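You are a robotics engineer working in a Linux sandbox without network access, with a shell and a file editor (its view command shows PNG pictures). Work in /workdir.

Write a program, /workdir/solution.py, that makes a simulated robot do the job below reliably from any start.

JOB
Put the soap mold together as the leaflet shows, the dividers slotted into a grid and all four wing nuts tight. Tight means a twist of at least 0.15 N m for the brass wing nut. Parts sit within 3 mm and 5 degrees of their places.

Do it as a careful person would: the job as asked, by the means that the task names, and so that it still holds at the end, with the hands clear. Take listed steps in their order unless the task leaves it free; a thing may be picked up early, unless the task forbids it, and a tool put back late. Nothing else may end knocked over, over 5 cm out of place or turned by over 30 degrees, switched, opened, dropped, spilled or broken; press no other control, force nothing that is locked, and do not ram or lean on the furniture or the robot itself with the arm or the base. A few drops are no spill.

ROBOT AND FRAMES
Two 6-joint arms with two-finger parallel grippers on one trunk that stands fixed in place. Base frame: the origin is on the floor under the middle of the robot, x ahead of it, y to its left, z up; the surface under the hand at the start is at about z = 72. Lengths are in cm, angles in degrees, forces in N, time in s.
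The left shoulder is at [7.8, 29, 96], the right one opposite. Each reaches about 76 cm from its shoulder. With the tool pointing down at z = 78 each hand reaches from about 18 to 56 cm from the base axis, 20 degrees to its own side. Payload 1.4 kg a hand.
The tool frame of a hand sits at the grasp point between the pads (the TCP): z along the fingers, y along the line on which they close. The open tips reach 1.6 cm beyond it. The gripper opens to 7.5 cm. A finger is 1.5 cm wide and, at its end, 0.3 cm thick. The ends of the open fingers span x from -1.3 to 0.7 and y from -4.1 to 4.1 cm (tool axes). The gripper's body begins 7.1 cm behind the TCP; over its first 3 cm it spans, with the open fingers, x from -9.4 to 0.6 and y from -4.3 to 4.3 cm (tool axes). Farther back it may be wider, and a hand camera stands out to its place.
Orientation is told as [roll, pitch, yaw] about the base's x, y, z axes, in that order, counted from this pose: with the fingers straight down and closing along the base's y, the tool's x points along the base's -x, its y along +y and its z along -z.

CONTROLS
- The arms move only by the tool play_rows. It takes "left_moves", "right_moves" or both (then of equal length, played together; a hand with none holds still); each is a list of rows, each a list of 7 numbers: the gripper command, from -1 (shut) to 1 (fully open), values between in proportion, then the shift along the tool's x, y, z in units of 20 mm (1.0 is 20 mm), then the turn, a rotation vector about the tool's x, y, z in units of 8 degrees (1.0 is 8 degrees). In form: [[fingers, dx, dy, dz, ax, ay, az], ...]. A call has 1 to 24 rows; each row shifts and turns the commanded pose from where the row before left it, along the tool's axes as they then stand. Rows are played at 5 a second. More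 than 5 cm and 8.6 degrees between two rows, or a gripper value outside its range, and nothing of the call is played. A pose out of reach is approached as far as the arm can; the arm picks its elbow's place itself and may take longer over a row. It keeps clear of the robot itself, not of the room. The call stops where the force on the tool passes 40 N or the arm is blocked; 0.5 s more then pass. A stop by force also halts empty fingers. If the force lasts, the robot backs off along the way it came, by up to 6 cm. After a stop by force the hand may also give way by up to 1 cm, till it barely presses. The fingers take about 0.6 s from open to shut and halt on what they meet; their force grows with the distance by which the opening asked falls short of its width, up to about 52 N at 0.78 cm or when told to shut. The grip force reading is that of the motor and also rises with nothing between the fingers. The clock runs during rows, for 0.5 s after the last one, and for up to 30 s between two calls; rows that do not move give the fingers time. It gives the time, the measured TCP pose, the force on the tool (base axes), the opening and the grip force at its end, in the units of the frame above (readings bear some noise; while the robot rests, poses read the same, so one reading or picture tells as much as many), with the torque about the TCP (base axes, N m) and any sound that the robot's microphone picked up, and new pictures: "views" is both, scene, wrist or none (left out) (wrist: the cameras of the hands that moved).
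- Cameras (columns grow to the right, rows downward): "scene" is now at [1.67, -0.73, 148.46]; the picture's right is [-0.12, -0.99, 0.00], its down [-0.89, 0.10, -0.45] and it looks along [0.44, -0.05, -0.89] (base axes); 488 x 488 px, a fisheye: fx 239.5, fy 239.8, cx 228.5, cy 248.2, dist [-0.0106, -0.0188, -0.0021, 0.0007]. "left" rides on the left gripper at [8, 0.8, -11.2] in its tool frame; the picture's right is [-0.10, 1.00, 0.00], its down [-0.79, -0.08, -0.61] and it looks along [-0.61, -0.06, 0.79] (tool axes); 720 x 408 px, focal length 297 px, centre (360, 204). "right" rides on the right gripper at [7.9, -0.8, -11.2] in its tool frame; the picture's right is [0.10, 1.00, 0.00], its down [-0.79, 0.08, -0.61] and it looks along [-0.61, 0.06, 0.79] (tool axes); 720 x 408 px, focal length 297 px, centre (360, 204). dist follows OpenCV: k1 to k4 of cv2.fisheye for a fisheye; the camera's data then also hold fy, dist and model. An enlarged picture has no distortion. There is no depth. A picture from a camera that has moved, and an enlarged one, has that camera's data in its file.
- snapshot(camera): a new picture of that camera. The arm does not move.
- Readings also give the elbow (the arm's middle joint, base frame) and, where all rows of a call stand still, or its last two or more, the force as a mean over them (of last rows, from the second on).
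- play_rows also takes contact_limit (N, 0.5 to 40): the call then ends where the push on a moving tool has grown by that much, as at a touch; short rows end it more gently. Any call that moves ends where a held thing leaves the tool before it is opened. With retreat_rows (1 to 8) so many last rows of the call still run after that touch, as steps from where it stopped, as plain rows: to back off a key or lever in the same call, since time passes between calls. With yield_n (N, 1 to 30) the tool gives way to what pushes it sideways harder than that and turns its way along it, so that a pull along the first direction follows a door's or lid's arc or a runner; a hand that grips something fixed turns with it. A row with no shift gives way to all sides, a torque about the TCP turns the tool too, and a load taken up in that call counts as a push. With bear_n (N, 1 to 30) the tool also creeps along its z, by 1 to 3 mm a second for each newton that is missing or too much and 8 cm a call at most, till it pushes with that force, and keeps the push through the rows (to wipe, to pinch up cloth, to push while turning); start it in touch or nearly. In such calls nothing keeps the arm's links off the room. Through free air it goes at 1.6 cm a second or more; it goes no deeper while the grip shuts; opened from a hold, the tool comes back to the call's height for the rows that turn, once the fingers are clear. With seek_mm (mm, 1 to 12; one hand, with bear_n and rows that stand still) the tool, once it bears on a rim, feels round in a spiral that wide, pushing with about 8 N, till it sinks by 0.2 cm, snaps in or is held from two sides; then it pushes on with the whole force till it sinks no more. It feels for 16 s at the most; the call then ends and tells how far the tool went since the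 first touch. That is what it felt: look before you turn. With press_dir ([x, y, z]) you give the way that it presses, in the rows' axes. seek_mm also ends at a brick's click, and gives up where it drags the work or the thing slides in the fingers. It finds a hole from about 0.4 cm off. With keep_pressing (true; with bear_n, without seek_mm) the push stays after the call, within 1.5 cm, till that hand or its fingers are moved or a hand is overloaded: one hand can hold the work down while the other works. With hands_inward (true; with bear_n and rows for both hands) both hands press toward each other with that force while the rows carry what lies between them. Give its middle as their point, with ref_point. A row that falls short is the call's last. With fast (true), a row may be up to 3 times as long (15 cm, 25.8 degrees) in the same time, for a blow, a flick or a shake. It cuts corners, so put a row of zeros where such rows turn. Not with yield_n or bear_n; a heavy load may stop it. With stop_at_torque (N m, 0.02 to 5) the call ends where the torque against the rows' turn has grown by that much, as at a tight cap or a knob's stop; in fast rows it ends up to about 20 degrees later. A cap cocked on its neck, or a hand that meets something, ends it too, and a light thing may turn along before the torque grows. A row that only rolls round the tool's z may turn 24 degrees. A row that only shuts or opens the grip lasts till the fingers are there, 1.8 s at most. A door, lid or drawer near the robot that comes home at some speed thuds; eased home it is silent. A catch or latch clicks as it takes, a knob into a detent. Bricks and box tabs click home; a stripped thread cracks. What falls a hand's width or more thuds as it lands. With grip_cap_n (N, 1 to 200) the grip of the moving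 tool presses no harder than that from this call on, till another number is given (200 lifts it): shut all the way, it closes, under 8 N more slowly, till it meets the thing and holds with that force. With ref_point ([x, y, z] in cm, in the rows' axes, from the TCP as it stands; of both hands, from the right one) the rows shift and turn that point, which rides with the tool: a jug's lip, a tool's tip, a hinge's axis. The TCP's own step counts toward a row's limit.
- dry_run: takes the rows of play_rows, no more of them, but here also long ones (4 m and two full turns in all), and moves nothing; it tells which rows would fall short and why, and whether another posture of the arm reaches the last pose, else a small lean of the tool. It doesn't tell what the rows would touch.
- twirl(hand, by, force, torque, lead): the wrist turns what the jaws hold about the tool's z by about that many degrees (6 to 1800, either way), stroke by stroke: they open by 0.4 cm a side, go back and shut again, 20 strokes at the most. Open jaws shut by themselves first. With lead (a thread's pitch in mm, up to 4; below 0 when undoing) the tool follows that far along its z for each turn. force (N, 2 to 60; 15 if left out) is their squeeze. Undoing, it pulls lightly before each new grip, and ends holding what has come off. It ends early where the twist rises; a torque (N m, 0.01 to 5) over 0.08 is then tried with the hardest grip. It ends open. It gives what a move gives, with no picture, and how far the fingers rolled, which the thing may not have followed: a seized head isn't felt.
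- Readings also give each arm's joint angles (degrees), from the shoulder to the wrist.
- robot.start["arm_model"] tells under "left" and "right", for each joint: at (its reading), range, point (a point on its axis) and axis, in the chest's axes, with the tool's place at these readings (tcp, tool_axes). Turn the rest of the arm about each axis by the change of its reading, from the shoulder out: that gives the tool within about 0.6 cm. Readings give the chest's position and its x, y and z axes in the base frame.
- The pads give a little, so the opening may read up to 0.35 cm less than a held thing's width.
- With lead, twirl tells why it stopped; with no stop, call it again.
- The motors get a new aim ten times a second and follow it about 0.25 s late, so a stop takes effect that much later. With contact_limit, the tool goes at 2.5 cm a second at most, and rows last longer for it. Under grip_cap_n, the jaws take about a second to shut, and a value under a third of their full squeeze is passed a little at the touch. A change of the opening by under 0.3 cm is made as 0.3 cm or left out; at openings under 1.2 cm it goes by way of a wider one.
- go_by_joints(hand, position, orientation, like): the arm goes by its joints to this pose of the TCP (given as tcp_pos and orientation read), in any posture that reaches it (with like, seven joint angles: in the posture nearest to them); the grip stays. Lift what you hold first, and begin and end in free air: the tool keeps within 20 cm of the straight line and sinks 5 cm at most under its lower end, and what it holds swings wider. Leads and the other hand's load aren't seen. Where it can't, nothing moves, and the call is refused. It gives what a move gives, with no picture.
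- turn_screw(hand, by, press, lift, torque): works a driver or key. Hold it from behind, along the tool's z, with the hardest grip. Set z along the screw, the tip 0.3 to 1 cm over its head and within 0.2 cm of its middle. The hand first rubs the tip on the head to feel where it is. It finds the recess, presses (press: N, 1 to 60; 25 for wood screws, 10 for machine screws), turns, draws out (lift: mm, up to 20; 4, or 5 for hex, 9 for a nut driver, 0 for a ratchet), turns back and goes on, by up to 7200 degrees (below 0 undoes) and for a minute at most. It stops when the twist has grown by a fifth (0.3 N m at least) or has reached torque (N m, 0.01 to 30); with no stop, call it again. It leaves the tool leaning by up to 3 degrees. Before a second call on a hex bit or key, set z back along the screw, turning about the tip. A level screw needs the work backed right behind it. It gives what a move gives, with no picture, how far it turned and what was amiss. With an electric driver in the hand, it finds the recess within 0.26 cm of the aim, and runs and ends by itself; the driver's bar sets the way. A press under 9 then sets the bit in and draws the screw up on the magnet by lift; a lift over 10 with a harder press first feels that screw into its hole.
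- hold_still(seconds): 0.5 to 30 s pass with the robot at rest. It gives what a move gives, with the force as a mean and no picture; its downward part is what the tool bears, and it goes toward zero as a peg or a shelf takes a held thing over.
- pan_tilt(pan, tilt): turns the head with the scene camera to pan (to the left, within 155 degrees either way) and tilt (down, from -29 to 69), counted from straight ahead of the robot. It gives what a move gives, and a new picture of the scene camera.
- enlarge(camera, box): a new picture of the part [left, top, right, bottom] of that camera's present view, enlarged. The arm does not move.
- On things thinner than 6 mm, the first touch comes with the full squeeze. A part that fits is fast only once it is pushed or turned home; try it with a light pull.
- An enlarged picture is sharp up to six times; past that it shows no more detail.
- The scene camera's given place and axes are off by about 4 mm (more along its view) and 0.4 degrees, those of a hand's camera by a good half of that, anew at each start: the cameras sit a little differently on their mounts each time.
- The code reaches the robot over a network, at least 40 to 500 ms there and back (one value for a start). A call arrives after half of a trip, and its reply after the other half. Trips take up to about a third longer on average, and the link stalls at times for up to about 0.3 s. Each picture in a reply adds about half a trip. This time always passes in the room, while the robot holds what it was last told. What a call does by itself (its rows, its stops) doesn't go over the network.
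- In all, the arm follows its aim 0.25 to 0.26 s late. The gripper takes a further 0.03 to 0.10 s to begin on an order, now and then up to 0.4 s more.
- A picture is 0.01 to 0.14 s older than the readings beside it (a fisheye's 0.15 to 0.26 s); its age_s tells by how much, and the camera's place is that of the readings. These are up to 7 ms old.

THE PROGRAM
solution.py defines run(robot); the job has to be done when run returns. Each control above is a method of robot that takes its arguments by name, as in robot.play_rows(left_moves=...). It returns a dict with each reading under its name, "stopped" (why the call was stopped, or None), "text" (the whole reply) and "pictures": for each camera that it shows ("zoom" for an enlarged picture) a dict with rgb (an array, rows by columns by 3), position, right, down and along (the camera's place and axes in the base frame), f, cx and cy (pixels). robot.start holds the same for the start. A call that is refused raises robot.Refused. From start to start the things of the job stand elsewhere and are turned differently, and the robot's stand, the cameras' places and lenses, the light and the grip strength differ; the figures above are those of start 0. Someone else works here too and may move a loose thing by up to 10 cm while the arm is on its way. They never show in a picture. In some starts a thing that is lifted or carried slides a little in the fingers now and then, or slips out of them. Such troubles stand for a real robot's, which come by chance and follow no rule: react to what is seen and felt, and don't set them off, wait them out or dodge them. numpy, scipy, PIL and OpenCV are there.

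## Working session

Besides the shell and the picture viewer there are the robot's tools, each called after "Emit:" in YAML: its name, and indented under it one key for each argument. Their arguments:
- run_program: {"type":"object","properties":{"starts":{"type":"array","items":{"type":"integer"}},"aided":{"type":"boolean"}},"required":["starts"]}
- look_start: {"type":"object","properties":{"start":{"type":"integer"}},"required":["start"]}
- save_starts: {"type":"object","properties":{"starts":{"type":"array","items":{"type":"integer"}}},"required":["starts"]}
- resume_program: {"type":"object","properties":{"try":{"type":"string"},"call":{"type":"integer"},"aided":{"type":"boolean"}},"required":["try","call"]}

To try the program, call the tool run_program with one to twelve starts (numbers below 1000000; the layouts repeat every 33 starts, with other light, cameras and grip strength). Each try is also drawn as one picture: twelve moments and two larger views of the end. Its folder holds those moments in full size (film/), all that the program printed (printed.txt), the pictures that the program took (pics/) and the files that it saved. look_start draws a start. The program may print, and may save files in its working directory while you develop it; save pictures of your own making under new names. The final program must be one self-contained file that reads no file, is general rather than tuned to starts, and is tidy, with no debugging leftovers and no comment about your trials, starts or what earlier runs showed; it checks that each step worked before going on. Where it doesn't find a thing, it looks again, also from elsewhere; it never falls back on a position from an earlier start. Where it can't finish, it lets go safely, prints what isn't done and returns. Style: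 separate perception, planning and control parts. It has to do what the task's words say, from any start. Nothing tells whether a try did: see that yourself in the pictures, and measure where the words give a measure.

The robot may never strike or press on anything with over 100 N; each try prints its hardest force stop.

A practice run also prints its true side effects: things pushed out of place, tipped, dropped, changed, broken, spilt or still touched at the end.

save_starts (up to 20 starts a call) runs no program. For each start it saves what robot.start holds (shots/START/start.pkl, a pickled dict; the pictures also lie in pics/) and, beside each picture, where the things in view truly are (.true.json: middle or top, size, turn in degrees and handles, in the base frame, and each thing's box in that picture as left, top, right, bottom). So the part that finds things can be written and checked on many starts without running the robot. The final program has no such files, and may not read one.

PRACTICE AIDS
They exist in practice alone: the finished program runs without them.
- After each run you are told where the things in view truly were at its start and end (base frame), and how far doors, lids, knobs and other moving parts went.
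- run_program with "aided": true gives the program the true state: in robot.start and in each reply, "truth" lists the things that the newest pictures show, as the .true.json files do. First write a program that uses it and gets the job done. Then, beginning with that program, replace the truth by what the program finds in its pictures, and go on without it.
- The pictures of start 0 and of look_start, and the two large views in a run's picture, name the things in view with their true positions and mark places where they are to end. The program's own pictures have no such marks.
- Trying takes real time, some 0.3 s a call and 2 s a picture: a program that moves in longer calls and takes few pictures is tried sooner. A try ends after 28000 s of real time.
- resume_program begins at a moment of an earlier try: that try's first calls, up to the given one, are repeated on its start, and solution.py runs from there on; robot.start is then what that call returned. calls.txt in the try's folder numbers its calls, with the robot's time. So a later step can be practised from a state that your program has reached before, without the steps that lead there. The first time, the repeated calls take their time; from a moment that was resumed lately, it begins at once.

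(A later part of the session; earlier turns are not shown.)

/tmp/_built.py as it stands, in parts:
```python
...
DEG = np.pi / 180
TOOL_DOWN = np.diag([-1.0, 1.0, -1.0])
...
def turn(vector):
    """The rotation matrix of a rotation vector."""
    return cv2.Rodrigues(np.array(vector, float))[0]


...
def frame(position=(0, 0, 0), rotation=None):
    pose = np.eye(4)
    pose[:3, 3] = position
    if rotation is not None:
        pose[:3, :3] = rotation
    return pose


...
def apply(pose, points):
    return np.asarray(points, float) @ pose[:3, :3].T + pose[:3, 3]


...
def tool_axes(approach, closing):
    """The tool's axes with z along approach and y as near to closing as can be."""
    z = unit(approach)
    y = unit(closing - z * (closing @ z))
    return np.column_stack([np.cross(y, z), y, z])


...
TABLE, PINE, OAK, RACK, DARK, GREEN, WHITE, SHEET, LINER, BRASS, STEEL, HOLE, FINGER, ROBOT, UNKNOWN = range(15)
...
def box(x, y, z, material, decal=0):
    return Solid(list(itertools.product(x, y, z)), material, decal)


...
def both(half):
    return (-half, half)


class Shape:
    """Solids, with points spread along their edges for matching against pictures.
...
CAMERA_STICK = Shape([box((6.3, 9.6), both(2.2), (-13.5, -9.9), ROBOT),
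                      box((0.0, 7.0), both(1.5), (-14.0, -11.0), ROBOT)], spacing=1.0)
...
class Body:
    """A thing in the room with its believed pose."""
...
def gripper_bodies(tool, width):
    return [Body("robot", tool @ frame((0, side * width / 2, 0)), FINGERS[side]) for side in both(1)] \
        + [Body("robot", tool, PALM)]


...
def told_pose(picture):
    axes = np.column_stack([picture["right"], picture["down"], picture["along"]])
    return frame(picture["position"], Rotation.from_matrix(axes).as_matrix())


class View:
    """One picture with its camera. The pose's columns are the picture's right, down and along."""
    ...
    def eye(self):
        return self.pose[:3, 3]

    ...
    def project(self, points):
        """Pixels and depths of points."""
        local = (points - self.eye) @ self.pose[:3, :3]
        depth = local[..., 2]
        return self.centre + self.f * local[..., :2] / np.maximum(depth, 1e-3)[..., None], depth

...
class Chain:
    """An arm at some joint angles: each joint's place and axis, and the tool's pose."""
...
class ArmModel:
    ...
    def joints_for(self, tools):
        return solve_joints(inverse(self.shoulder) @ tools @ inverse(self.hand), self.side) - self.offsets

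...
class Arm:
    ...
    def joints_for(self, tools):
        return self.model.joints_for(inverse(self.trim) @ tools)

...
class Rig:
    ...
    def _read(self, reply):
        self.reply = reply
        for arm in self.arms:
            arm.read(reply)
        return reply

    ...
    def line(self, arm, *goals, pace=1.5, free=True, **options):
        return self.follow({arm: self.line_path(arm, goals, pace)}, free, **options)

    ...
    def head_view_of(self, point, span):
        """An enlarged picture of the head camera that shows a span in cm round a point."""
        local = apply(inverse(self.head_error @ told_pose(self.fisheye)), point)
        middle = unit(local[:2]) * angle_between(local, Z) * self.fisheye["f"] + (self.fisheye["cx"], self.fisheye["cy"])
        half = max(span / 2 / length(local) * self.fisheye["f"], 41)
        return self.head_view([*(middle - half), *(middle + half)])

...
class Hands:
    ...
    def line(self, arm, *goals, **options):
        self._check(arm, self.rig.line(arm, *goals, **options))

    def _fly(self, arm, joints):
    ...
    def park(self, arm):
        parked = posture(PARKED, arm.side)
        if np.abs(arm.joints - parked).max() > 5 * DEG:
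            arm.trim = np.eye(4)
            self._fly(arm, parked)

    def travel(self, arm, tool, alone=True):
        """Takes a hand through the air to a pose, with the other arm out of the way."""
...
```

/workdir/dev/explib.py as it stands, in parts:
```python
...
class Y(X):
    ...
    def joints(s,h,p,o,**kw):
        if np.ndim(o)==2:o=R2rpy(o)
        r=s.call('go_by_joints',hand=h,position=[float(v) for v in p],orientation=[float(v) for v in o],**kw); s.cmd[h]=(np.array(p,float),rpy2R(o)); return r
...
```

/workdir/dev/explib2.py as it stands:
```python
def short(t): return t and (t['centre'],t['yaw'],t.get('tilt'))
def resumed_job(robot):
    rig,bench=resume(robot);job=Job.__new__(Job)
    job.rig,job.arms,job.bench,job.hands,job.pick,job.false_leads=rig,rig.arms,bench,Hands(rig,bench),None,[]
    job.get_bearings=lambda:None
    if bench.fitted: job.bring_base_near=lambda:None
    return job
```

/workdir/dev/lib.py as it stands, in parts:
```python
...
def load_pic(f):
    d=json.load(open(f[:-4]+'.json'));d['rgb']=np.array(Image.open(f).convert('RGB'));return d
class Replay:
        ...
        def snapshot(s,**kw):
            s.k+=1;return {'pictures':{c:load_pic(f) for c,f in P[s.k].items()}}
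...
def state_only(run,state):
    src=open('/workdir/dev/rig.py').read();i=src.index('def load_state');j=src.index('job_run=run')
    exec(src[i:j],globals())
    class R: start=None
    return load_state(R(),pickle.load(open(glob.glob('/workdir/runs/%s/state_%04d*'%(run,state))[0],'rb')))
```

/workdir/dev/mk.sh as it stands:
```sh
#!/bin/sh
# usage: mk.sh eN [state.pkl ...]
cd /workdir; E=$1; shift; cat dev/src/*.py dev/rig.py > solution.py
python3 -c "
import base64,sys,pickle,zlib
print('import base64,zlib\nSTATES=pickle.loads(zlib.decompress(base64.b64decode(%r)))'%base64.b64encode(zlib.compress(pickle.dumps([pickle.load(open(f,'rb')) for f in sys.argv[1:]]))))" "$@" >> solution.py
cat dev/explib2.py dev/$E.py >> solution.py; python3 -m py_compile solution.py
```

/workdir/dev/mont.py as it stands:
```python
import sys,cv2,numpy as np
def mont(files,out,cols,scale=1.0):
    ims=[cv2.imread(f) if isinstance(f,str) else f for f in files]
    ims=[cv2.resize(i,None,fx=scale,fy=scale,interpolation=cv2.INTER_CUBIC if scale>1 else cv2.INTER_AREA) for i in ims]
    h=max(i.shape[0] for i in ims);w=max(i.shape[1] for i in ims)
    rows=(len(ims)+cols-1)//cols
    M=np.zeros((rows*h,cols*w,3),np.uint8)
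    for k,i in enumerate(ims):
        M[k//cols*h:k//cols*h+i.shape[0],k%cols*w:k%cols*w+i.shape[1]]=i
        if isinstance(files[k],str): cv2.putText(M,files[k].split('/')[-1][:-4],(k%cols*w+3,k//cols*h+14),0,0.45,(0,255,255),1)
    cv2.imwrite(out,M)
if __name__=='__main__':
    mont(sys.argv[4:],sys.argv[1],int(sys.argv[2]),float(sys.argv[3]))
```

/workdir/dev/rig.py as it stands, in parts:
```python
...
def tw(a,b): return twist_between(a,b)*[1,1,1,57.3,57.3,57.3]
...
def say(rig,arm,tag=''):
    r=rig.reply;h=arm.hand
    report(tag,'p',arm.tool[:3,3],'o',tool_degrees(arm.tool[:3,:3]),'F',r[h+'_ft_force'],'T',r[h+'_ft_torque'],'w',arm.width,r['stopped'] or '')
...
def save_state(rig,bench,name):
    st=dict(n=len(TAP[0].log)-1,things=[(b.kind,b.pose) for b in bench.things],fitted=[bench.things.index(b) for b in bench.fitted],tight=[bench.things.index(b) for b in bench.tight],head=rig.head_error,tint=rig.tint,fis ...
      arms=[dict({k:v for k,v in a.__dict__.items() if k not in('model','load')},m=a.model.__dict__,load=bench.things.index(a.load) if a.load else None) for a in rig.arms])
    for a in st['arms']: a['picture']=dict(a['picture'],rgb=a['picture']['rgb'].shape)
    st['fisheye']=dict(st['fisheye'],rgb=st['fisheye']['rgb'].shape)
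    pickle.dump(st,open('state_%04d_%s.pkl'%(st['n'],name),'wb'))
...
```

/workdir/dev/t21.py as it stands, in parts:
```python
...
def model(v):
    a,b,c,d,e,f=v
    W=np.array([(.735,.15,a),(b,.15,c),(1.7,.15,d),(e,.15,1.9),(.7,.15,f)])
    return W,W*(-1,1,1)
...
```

```bash
cd /workdir; cat > dev/e26.py <<'EOF'
def go(robot):
    job=resumed_job(robot);rig,hands=job.rig,job.hands;L,R=rig.arms
    rig._read(robot.start)
    for a in rig.arms: a.command=a.joints.copy();a.load=None;a.opening=5.5
    for a in rig.arms: hands.park(a)
    def tool(a,x,back,z=92,yaw=0):
        ap=turn(Z*yaw)@np.array([0,-a.side*.707,-.707]);cl=turn(Z*yaw)@np.array([0,.707,-a.side*.707])
        return frame(np.array([40,0,z])+turn(Z*yaw)@X*x-ap*back,tool_axes(ap,cl))
    def txt(): return [l for l in rig.reply['text'].split('\n') if not l.startswith(('left_','right_','time','chest','head','truth','left joints','right joints'))]
    def shots():
        for a in rig.arms: robot.snapshot(camera=a.hand)
        rig.head_view_of(np.array([40,0,98]),50)
    R.opening=4.6;L.opening=3.0
    hands.travel(R,tool(R,4,0),alone=False);say(rig,R,'giver')
    hands.travel(L,tool(L,-4,12),alone=False);say(rig,L,'taker');shots()
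    for x in (-4,-2,-1,0,1):
        ok=rig.line(L,tool(L,x,5));ok=rig.line(L,tool(L,x,0))
        print(x,ok,tw(tool(L,x,0),L.tool),rig.reply['left_tcp_pos'],rig.reply['right_tcp_pos'],txt())
        if x in(-2,1): shots()
        rig.line(L,tool(L,x,5))
    for x in (12,10,9,8):
        ok=rig.line(L,tool(L,x,8));ok=rig.line(L,tool(L,x,0))
        print(x,ok,tw(tool(L,x,0),L.tool),rig.reply['left_tcp_pos'],rig.reply['right_tcp_pos'],txt())
        rig.line(L,tool(L,x,8))
    rig.line(L,tool(L,0,14))
    # side view of the right wrist
    hands.park(L)
    q=np.array([45,30,20,-50,0,0])*DEG
    hands._fly(R,R.model.joints_for(frame((42,-12,88),TOOL_DOWN)))
    hands._fly(L,L.model.joints_for(frame((42,22,104),tool_axes((0,-1,-.15),(0,.15,-1)))))
    shots();save_state(rig,job.bench,'side')
    hands.park(L)
EOF
sh dev/mk.sh e26 runs/040_start36/state_0161*.pkl
```

```text
(no output)
```

Emit:
resume_program:
  try: "040_start36"
  call: 171
  aided: true

```text
start 36: the program ran to its end; ended at 375 s after 28 calls; force stops 0; side effects: none; picture: runs/041_start36/film.png
truly, at the start (base frame, cm): long mold wall middle [57.0, 18.9, 74.5], turned -2.0 degrees; short mold wall middle [36.7, 1.9, 74.5], turned 102.0 degrees; dark clamp bar middle [56.9, -49.1, 72.6], turned -5.0 degrees; long mold wall middle [47.3, 24.4, 74.5], turned 3.0 degrees; short mold wall middle [61.6, -32.1, 74.5], turned 83.0 degrees; dark clamp bar middle [39.0, 43.7, 72.6], turned 129.0 degrees; long white divider middle [59.4, 37.1, 75.0], turned 7.0 degrees; long white divider middle [59.9, 33.0, 75.0], turned 7.0 degrees; short green divider middle [47.3, -22.6, 75.0], turned -9.0 degrees; short green divider middle [46.7, -26.7, 75.0], turned -9.0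 degrees; short green divider middle [46.0, -30.9, 75.0], turned -9.0 degrees; short green divider middle [45.3, -35.0, 75.0], turned -9.0 degrees; brass wing nut middle [34.1, -10.3, 72.7], turned -91.0 degrees; brass wing nut middle [29.1, -14.4, 72.7], turned -142.0 degrees; brass wing nut middle [31.2, 3.2, 72.7], turned -98.0 degrees; brass wing nut middle [53.4, -42.5, 72.7], turned -15.0 degrees
truly, at the end (base frame, cm): long mold wall middle [44.8, 1.3, 76.9], turned -94.0 degrees; short mold wall middle [27.2, 32.1, 72.7], turned 84.0 degrees; dark clamp bar middle [56.9, -49.1, 72.6], turned -5.0 degrees; long mold wall middle [28.1, 2.5, 76.9], turned 86.0 degrees; short mold wall middle [61.6, -32.1, 74.5], turned 83.0 degrees; dark clamp bar middle [39.0, 43.7, 72.6], turned 129.0 degrees; long white divider middle [59.4, 37.1, 75.0], turned 7.0 degrees; long white divider middle [59.9, 33.0, 75.0], turned 7.0 degrees; short green divider middle [47.3, -22.6, 75.0], turned -9.0 degrees; short green divider middle [46.7, -26.7, 75.0], turned -9.0 degrees; short green divider middle [46.0, -30.9, 75.0], turned -9.0 degrees; short green divider middle [45.3, -35.0, 75.0], turned -9.0 degrees; brass wing nut middle [30.1, -31.3, 73.0], turned -174.0 degrees; brass wing nut middle [30.1, -22.0, 73.0], turned -22.0 degrees; soap mold base middle [36.4, 1.9, 76.8], turned -94.0 degrees; wide divider holder middle [46.3, -28.8, 73.0], turned -99.0 degrees
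-4 True [ 0.17 -0.06  0.2  -0.1  -0.5  -0.29] [36.78, 0.62, 92.45] [43.54, 0.59, 92.56] []
-2 True [ 0.11  0.1   0.62 -0.33 -0.14  0.04] [38.74, 0.79, 92.91] [43.69, 0.4, 92.49] []
-1 True [-0.02  0.32  0.62 -0.34  0.44  0.42] [39.62, 0.98, 92.93] [43.86, 0.24, 92.37] []
0 True [ 0.48  0.46  0.93 -0.72 -0.24  0.54] [41.12, 1.13, 93.24] [44.27, -0.33, 92.07] []
1 True [ 0.59  0.8   1.09 -0.55 -0.68  1.36] [42.23, 1.44, 93.38] [44.31, -0.78, 91.59] []
EXC Trouble("a path leaves the arm's reach") [('run', 3018), ('go', 3057), ('line', 1963), ('line_path', 1960), ('spaced', 1888)]
wall 25 s, cpu 1 s, 29 calls
```

```bash
cd /workdir; ls runs/041_start36/pics/*.png | tail -12; python3 dev/mont.py /tmp/m.png 3 0.9 $(ls runs/041_start36/pics/*.png | tail -9)
```

```text
runs/041_start36/pics/207_left.png
runs/041_start36/pics/208_right.png
runs/041_start36/pics/209_zoom.png
runs/041_start36/pics/215_left.png
runs/041_start36/pics/216_right.png
runs/041_start36/pics/217_zoom.png
runs/041_start36/pics/228_left.png
runs/041_start36/pics/229_right.png
runs/041_start36/pics/230_zoom.png
```

View /tmp/m.png

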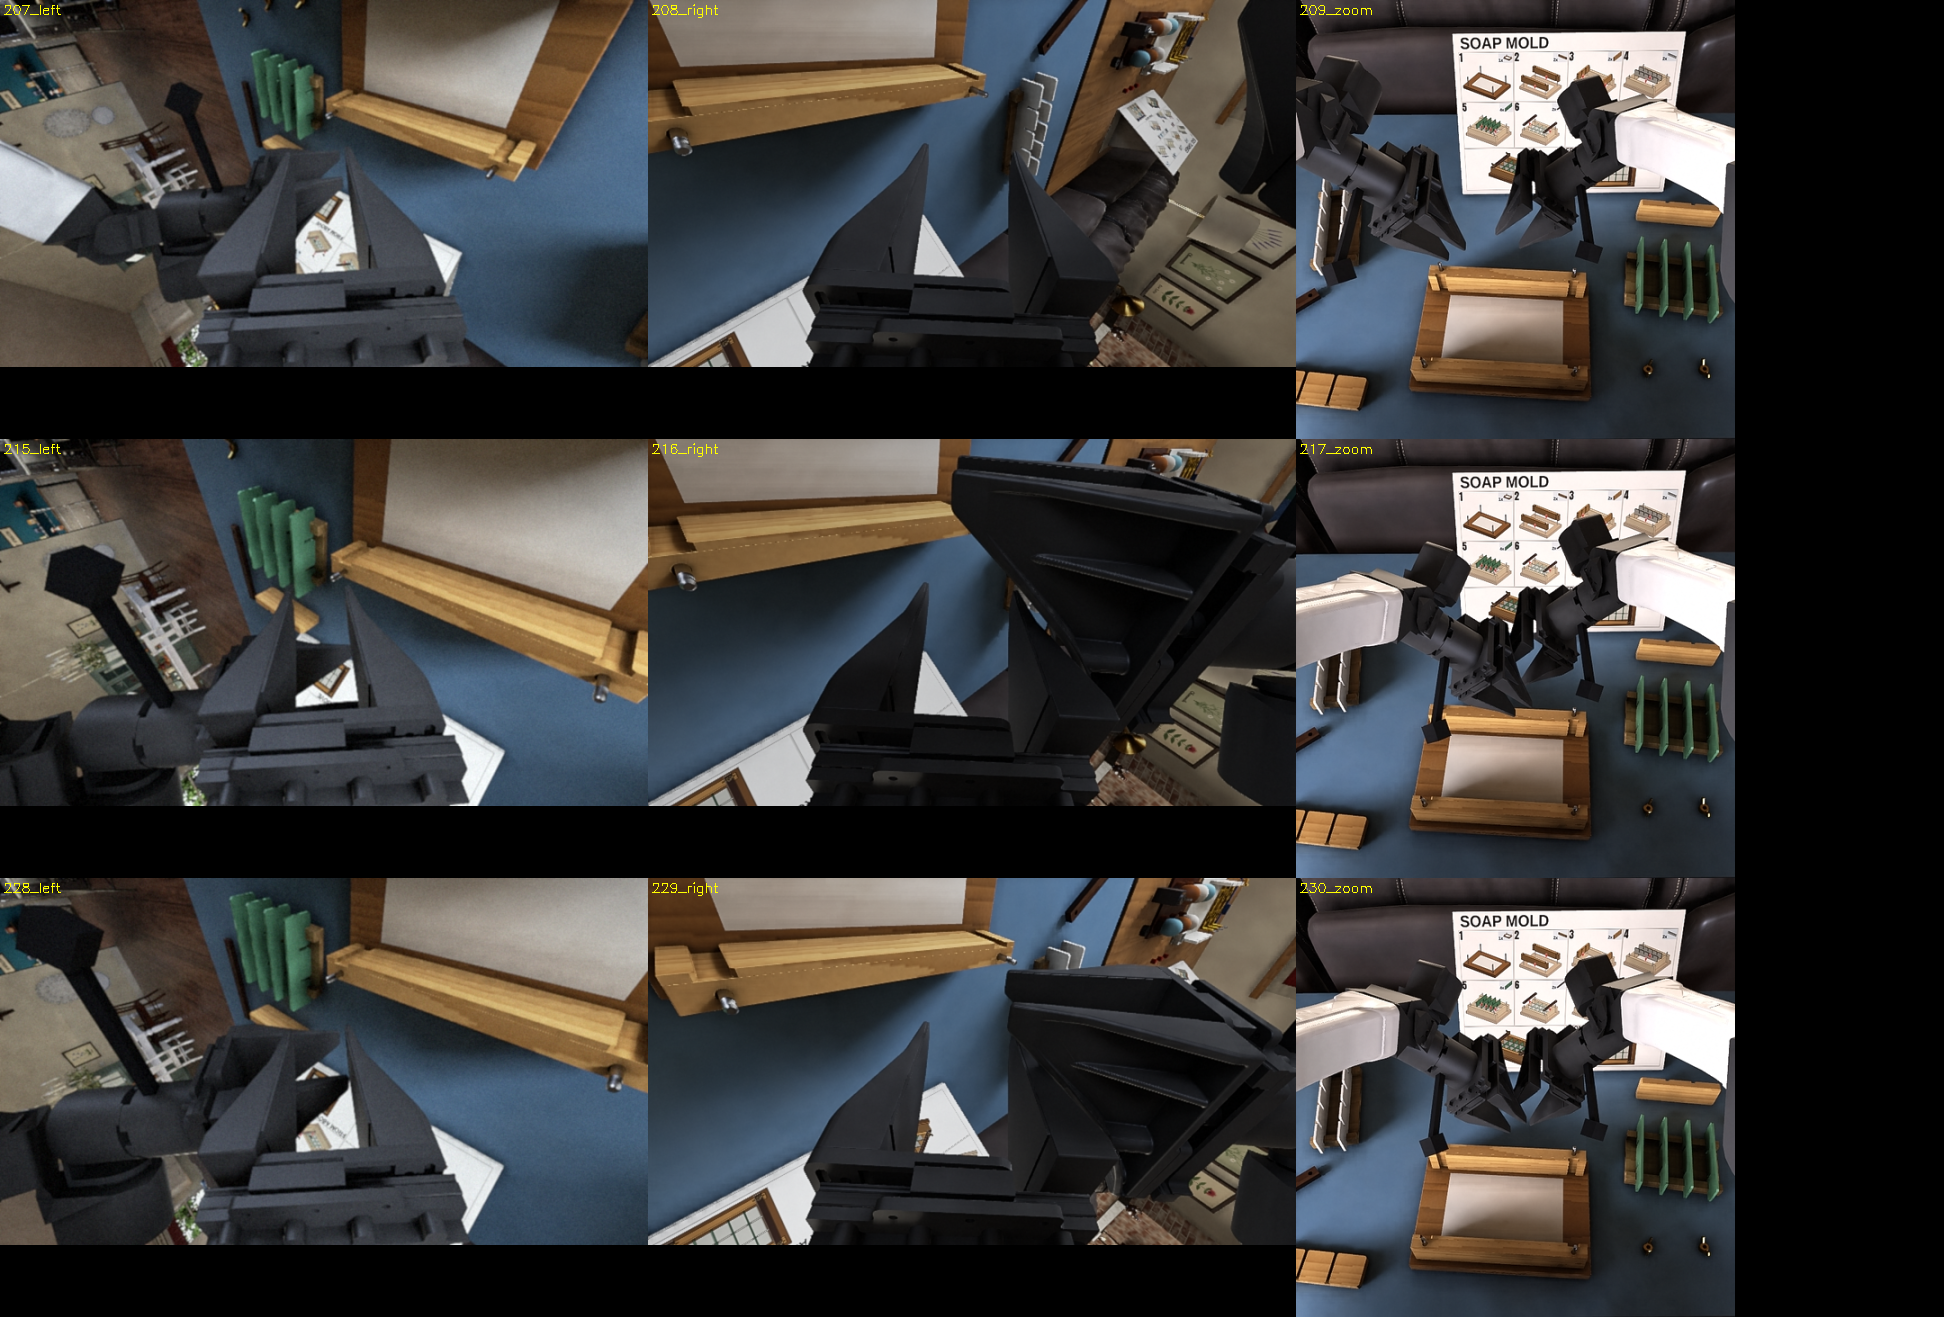

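```bash
cd /workdir/dev; cat > t51.py <<'EOF'
from lib import *
rig,bench=state_only('040_start36',161)
L=pickle.load(open('../runs/041_start36/log.pkl','rb'))
P={n:f for n,f in zip([i for i,l in enumerate(L) if l[0] in('snapshot','enlarge')],sorted(glob.glob('../runs/041_start36/pics/2[0-9][0-9]_*.png'))[-9:])}
print(P)
def wire(im,view,body,k,col):
    for s in body.shape.solids:
        for a,b,_,_ in s.edges:
            p,d=view.project(apply(body.pose,[a,b]))
            if d.min()>1: cv2.line(im,*[tuple(int(v) for v in (q+.5)*k) for q in p],col,1,cv2.LINE_AA)
ims=[]
for i,(n,kw,r,_) in enumerate(L):
    if 'left_joint angles' in r: rig._read(r)
    for a in rig.arms: a.trim=np.eye(4)
    if i in P and i in list(P)[:3]+[list(P)[3]]:
        pic=load_pic(P[i]);cam=kw['camera']
        if cam=='right': continue
        view=View(pic,rig.head_error@told_pose(pic)) if cam=='scene' else View(pic,rig.arms[0].tool@rig.arms[0].mount)
        k=2.4 if cam=='scene' else 1.6
        im=cv2.resize((255*(view.rgb/255)**.55).astype(np.uint8)[...,::-1],None,fx=k,fy=k,interpolation=cv2.INTER_CUBIC)
        for a in rig.arms[cam!='scene':]:
            for b in gripper_bodies(a.tool,a.width)+[Body('robot',a.tool,CAMERA_STICK)]: wire(im,view,b,k,(0,255,0))
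            c=Chain(a.joints+a.model.offsets,a.side)
            pose=a.model.shoulder@frame(c.places[4],np.column_stack([c.axes[4],c.axes[3],np.cross(c.axes[4],c.axes[3])]))
            wire(im,view,Body('robot',pose,Shape([box((3,9),both(3),both(3),ROBOT)])),k,(0,0,255))
        ims.append(im)
out=np.hstack([np.vstack([ims[0],ims[2]])[:1171],ims[1][:1171]])
cv2.imwrite('/tmp/m.png',out)
EOF
python3 t51.py
```

```text
{5: '../runs/041_start36/pics/207_left.png', 6: '../runs/041_start36/pics/208_right.png', 7: '../runs/041_start36/pics/209_zoom.png', 13: '../runs/041_start36/pics/215_left.png', 14: '../runs/041_start36/pics/216_right.png', 15: '../runs/041_start36/pics/217_zoom.png', 25: '../runs/041_start36/pics/228_left.png', 26: '../runs/041_start36/pics/229_right.png', 27: '../runs/041_start36/pics/230_zoom.png'}
```

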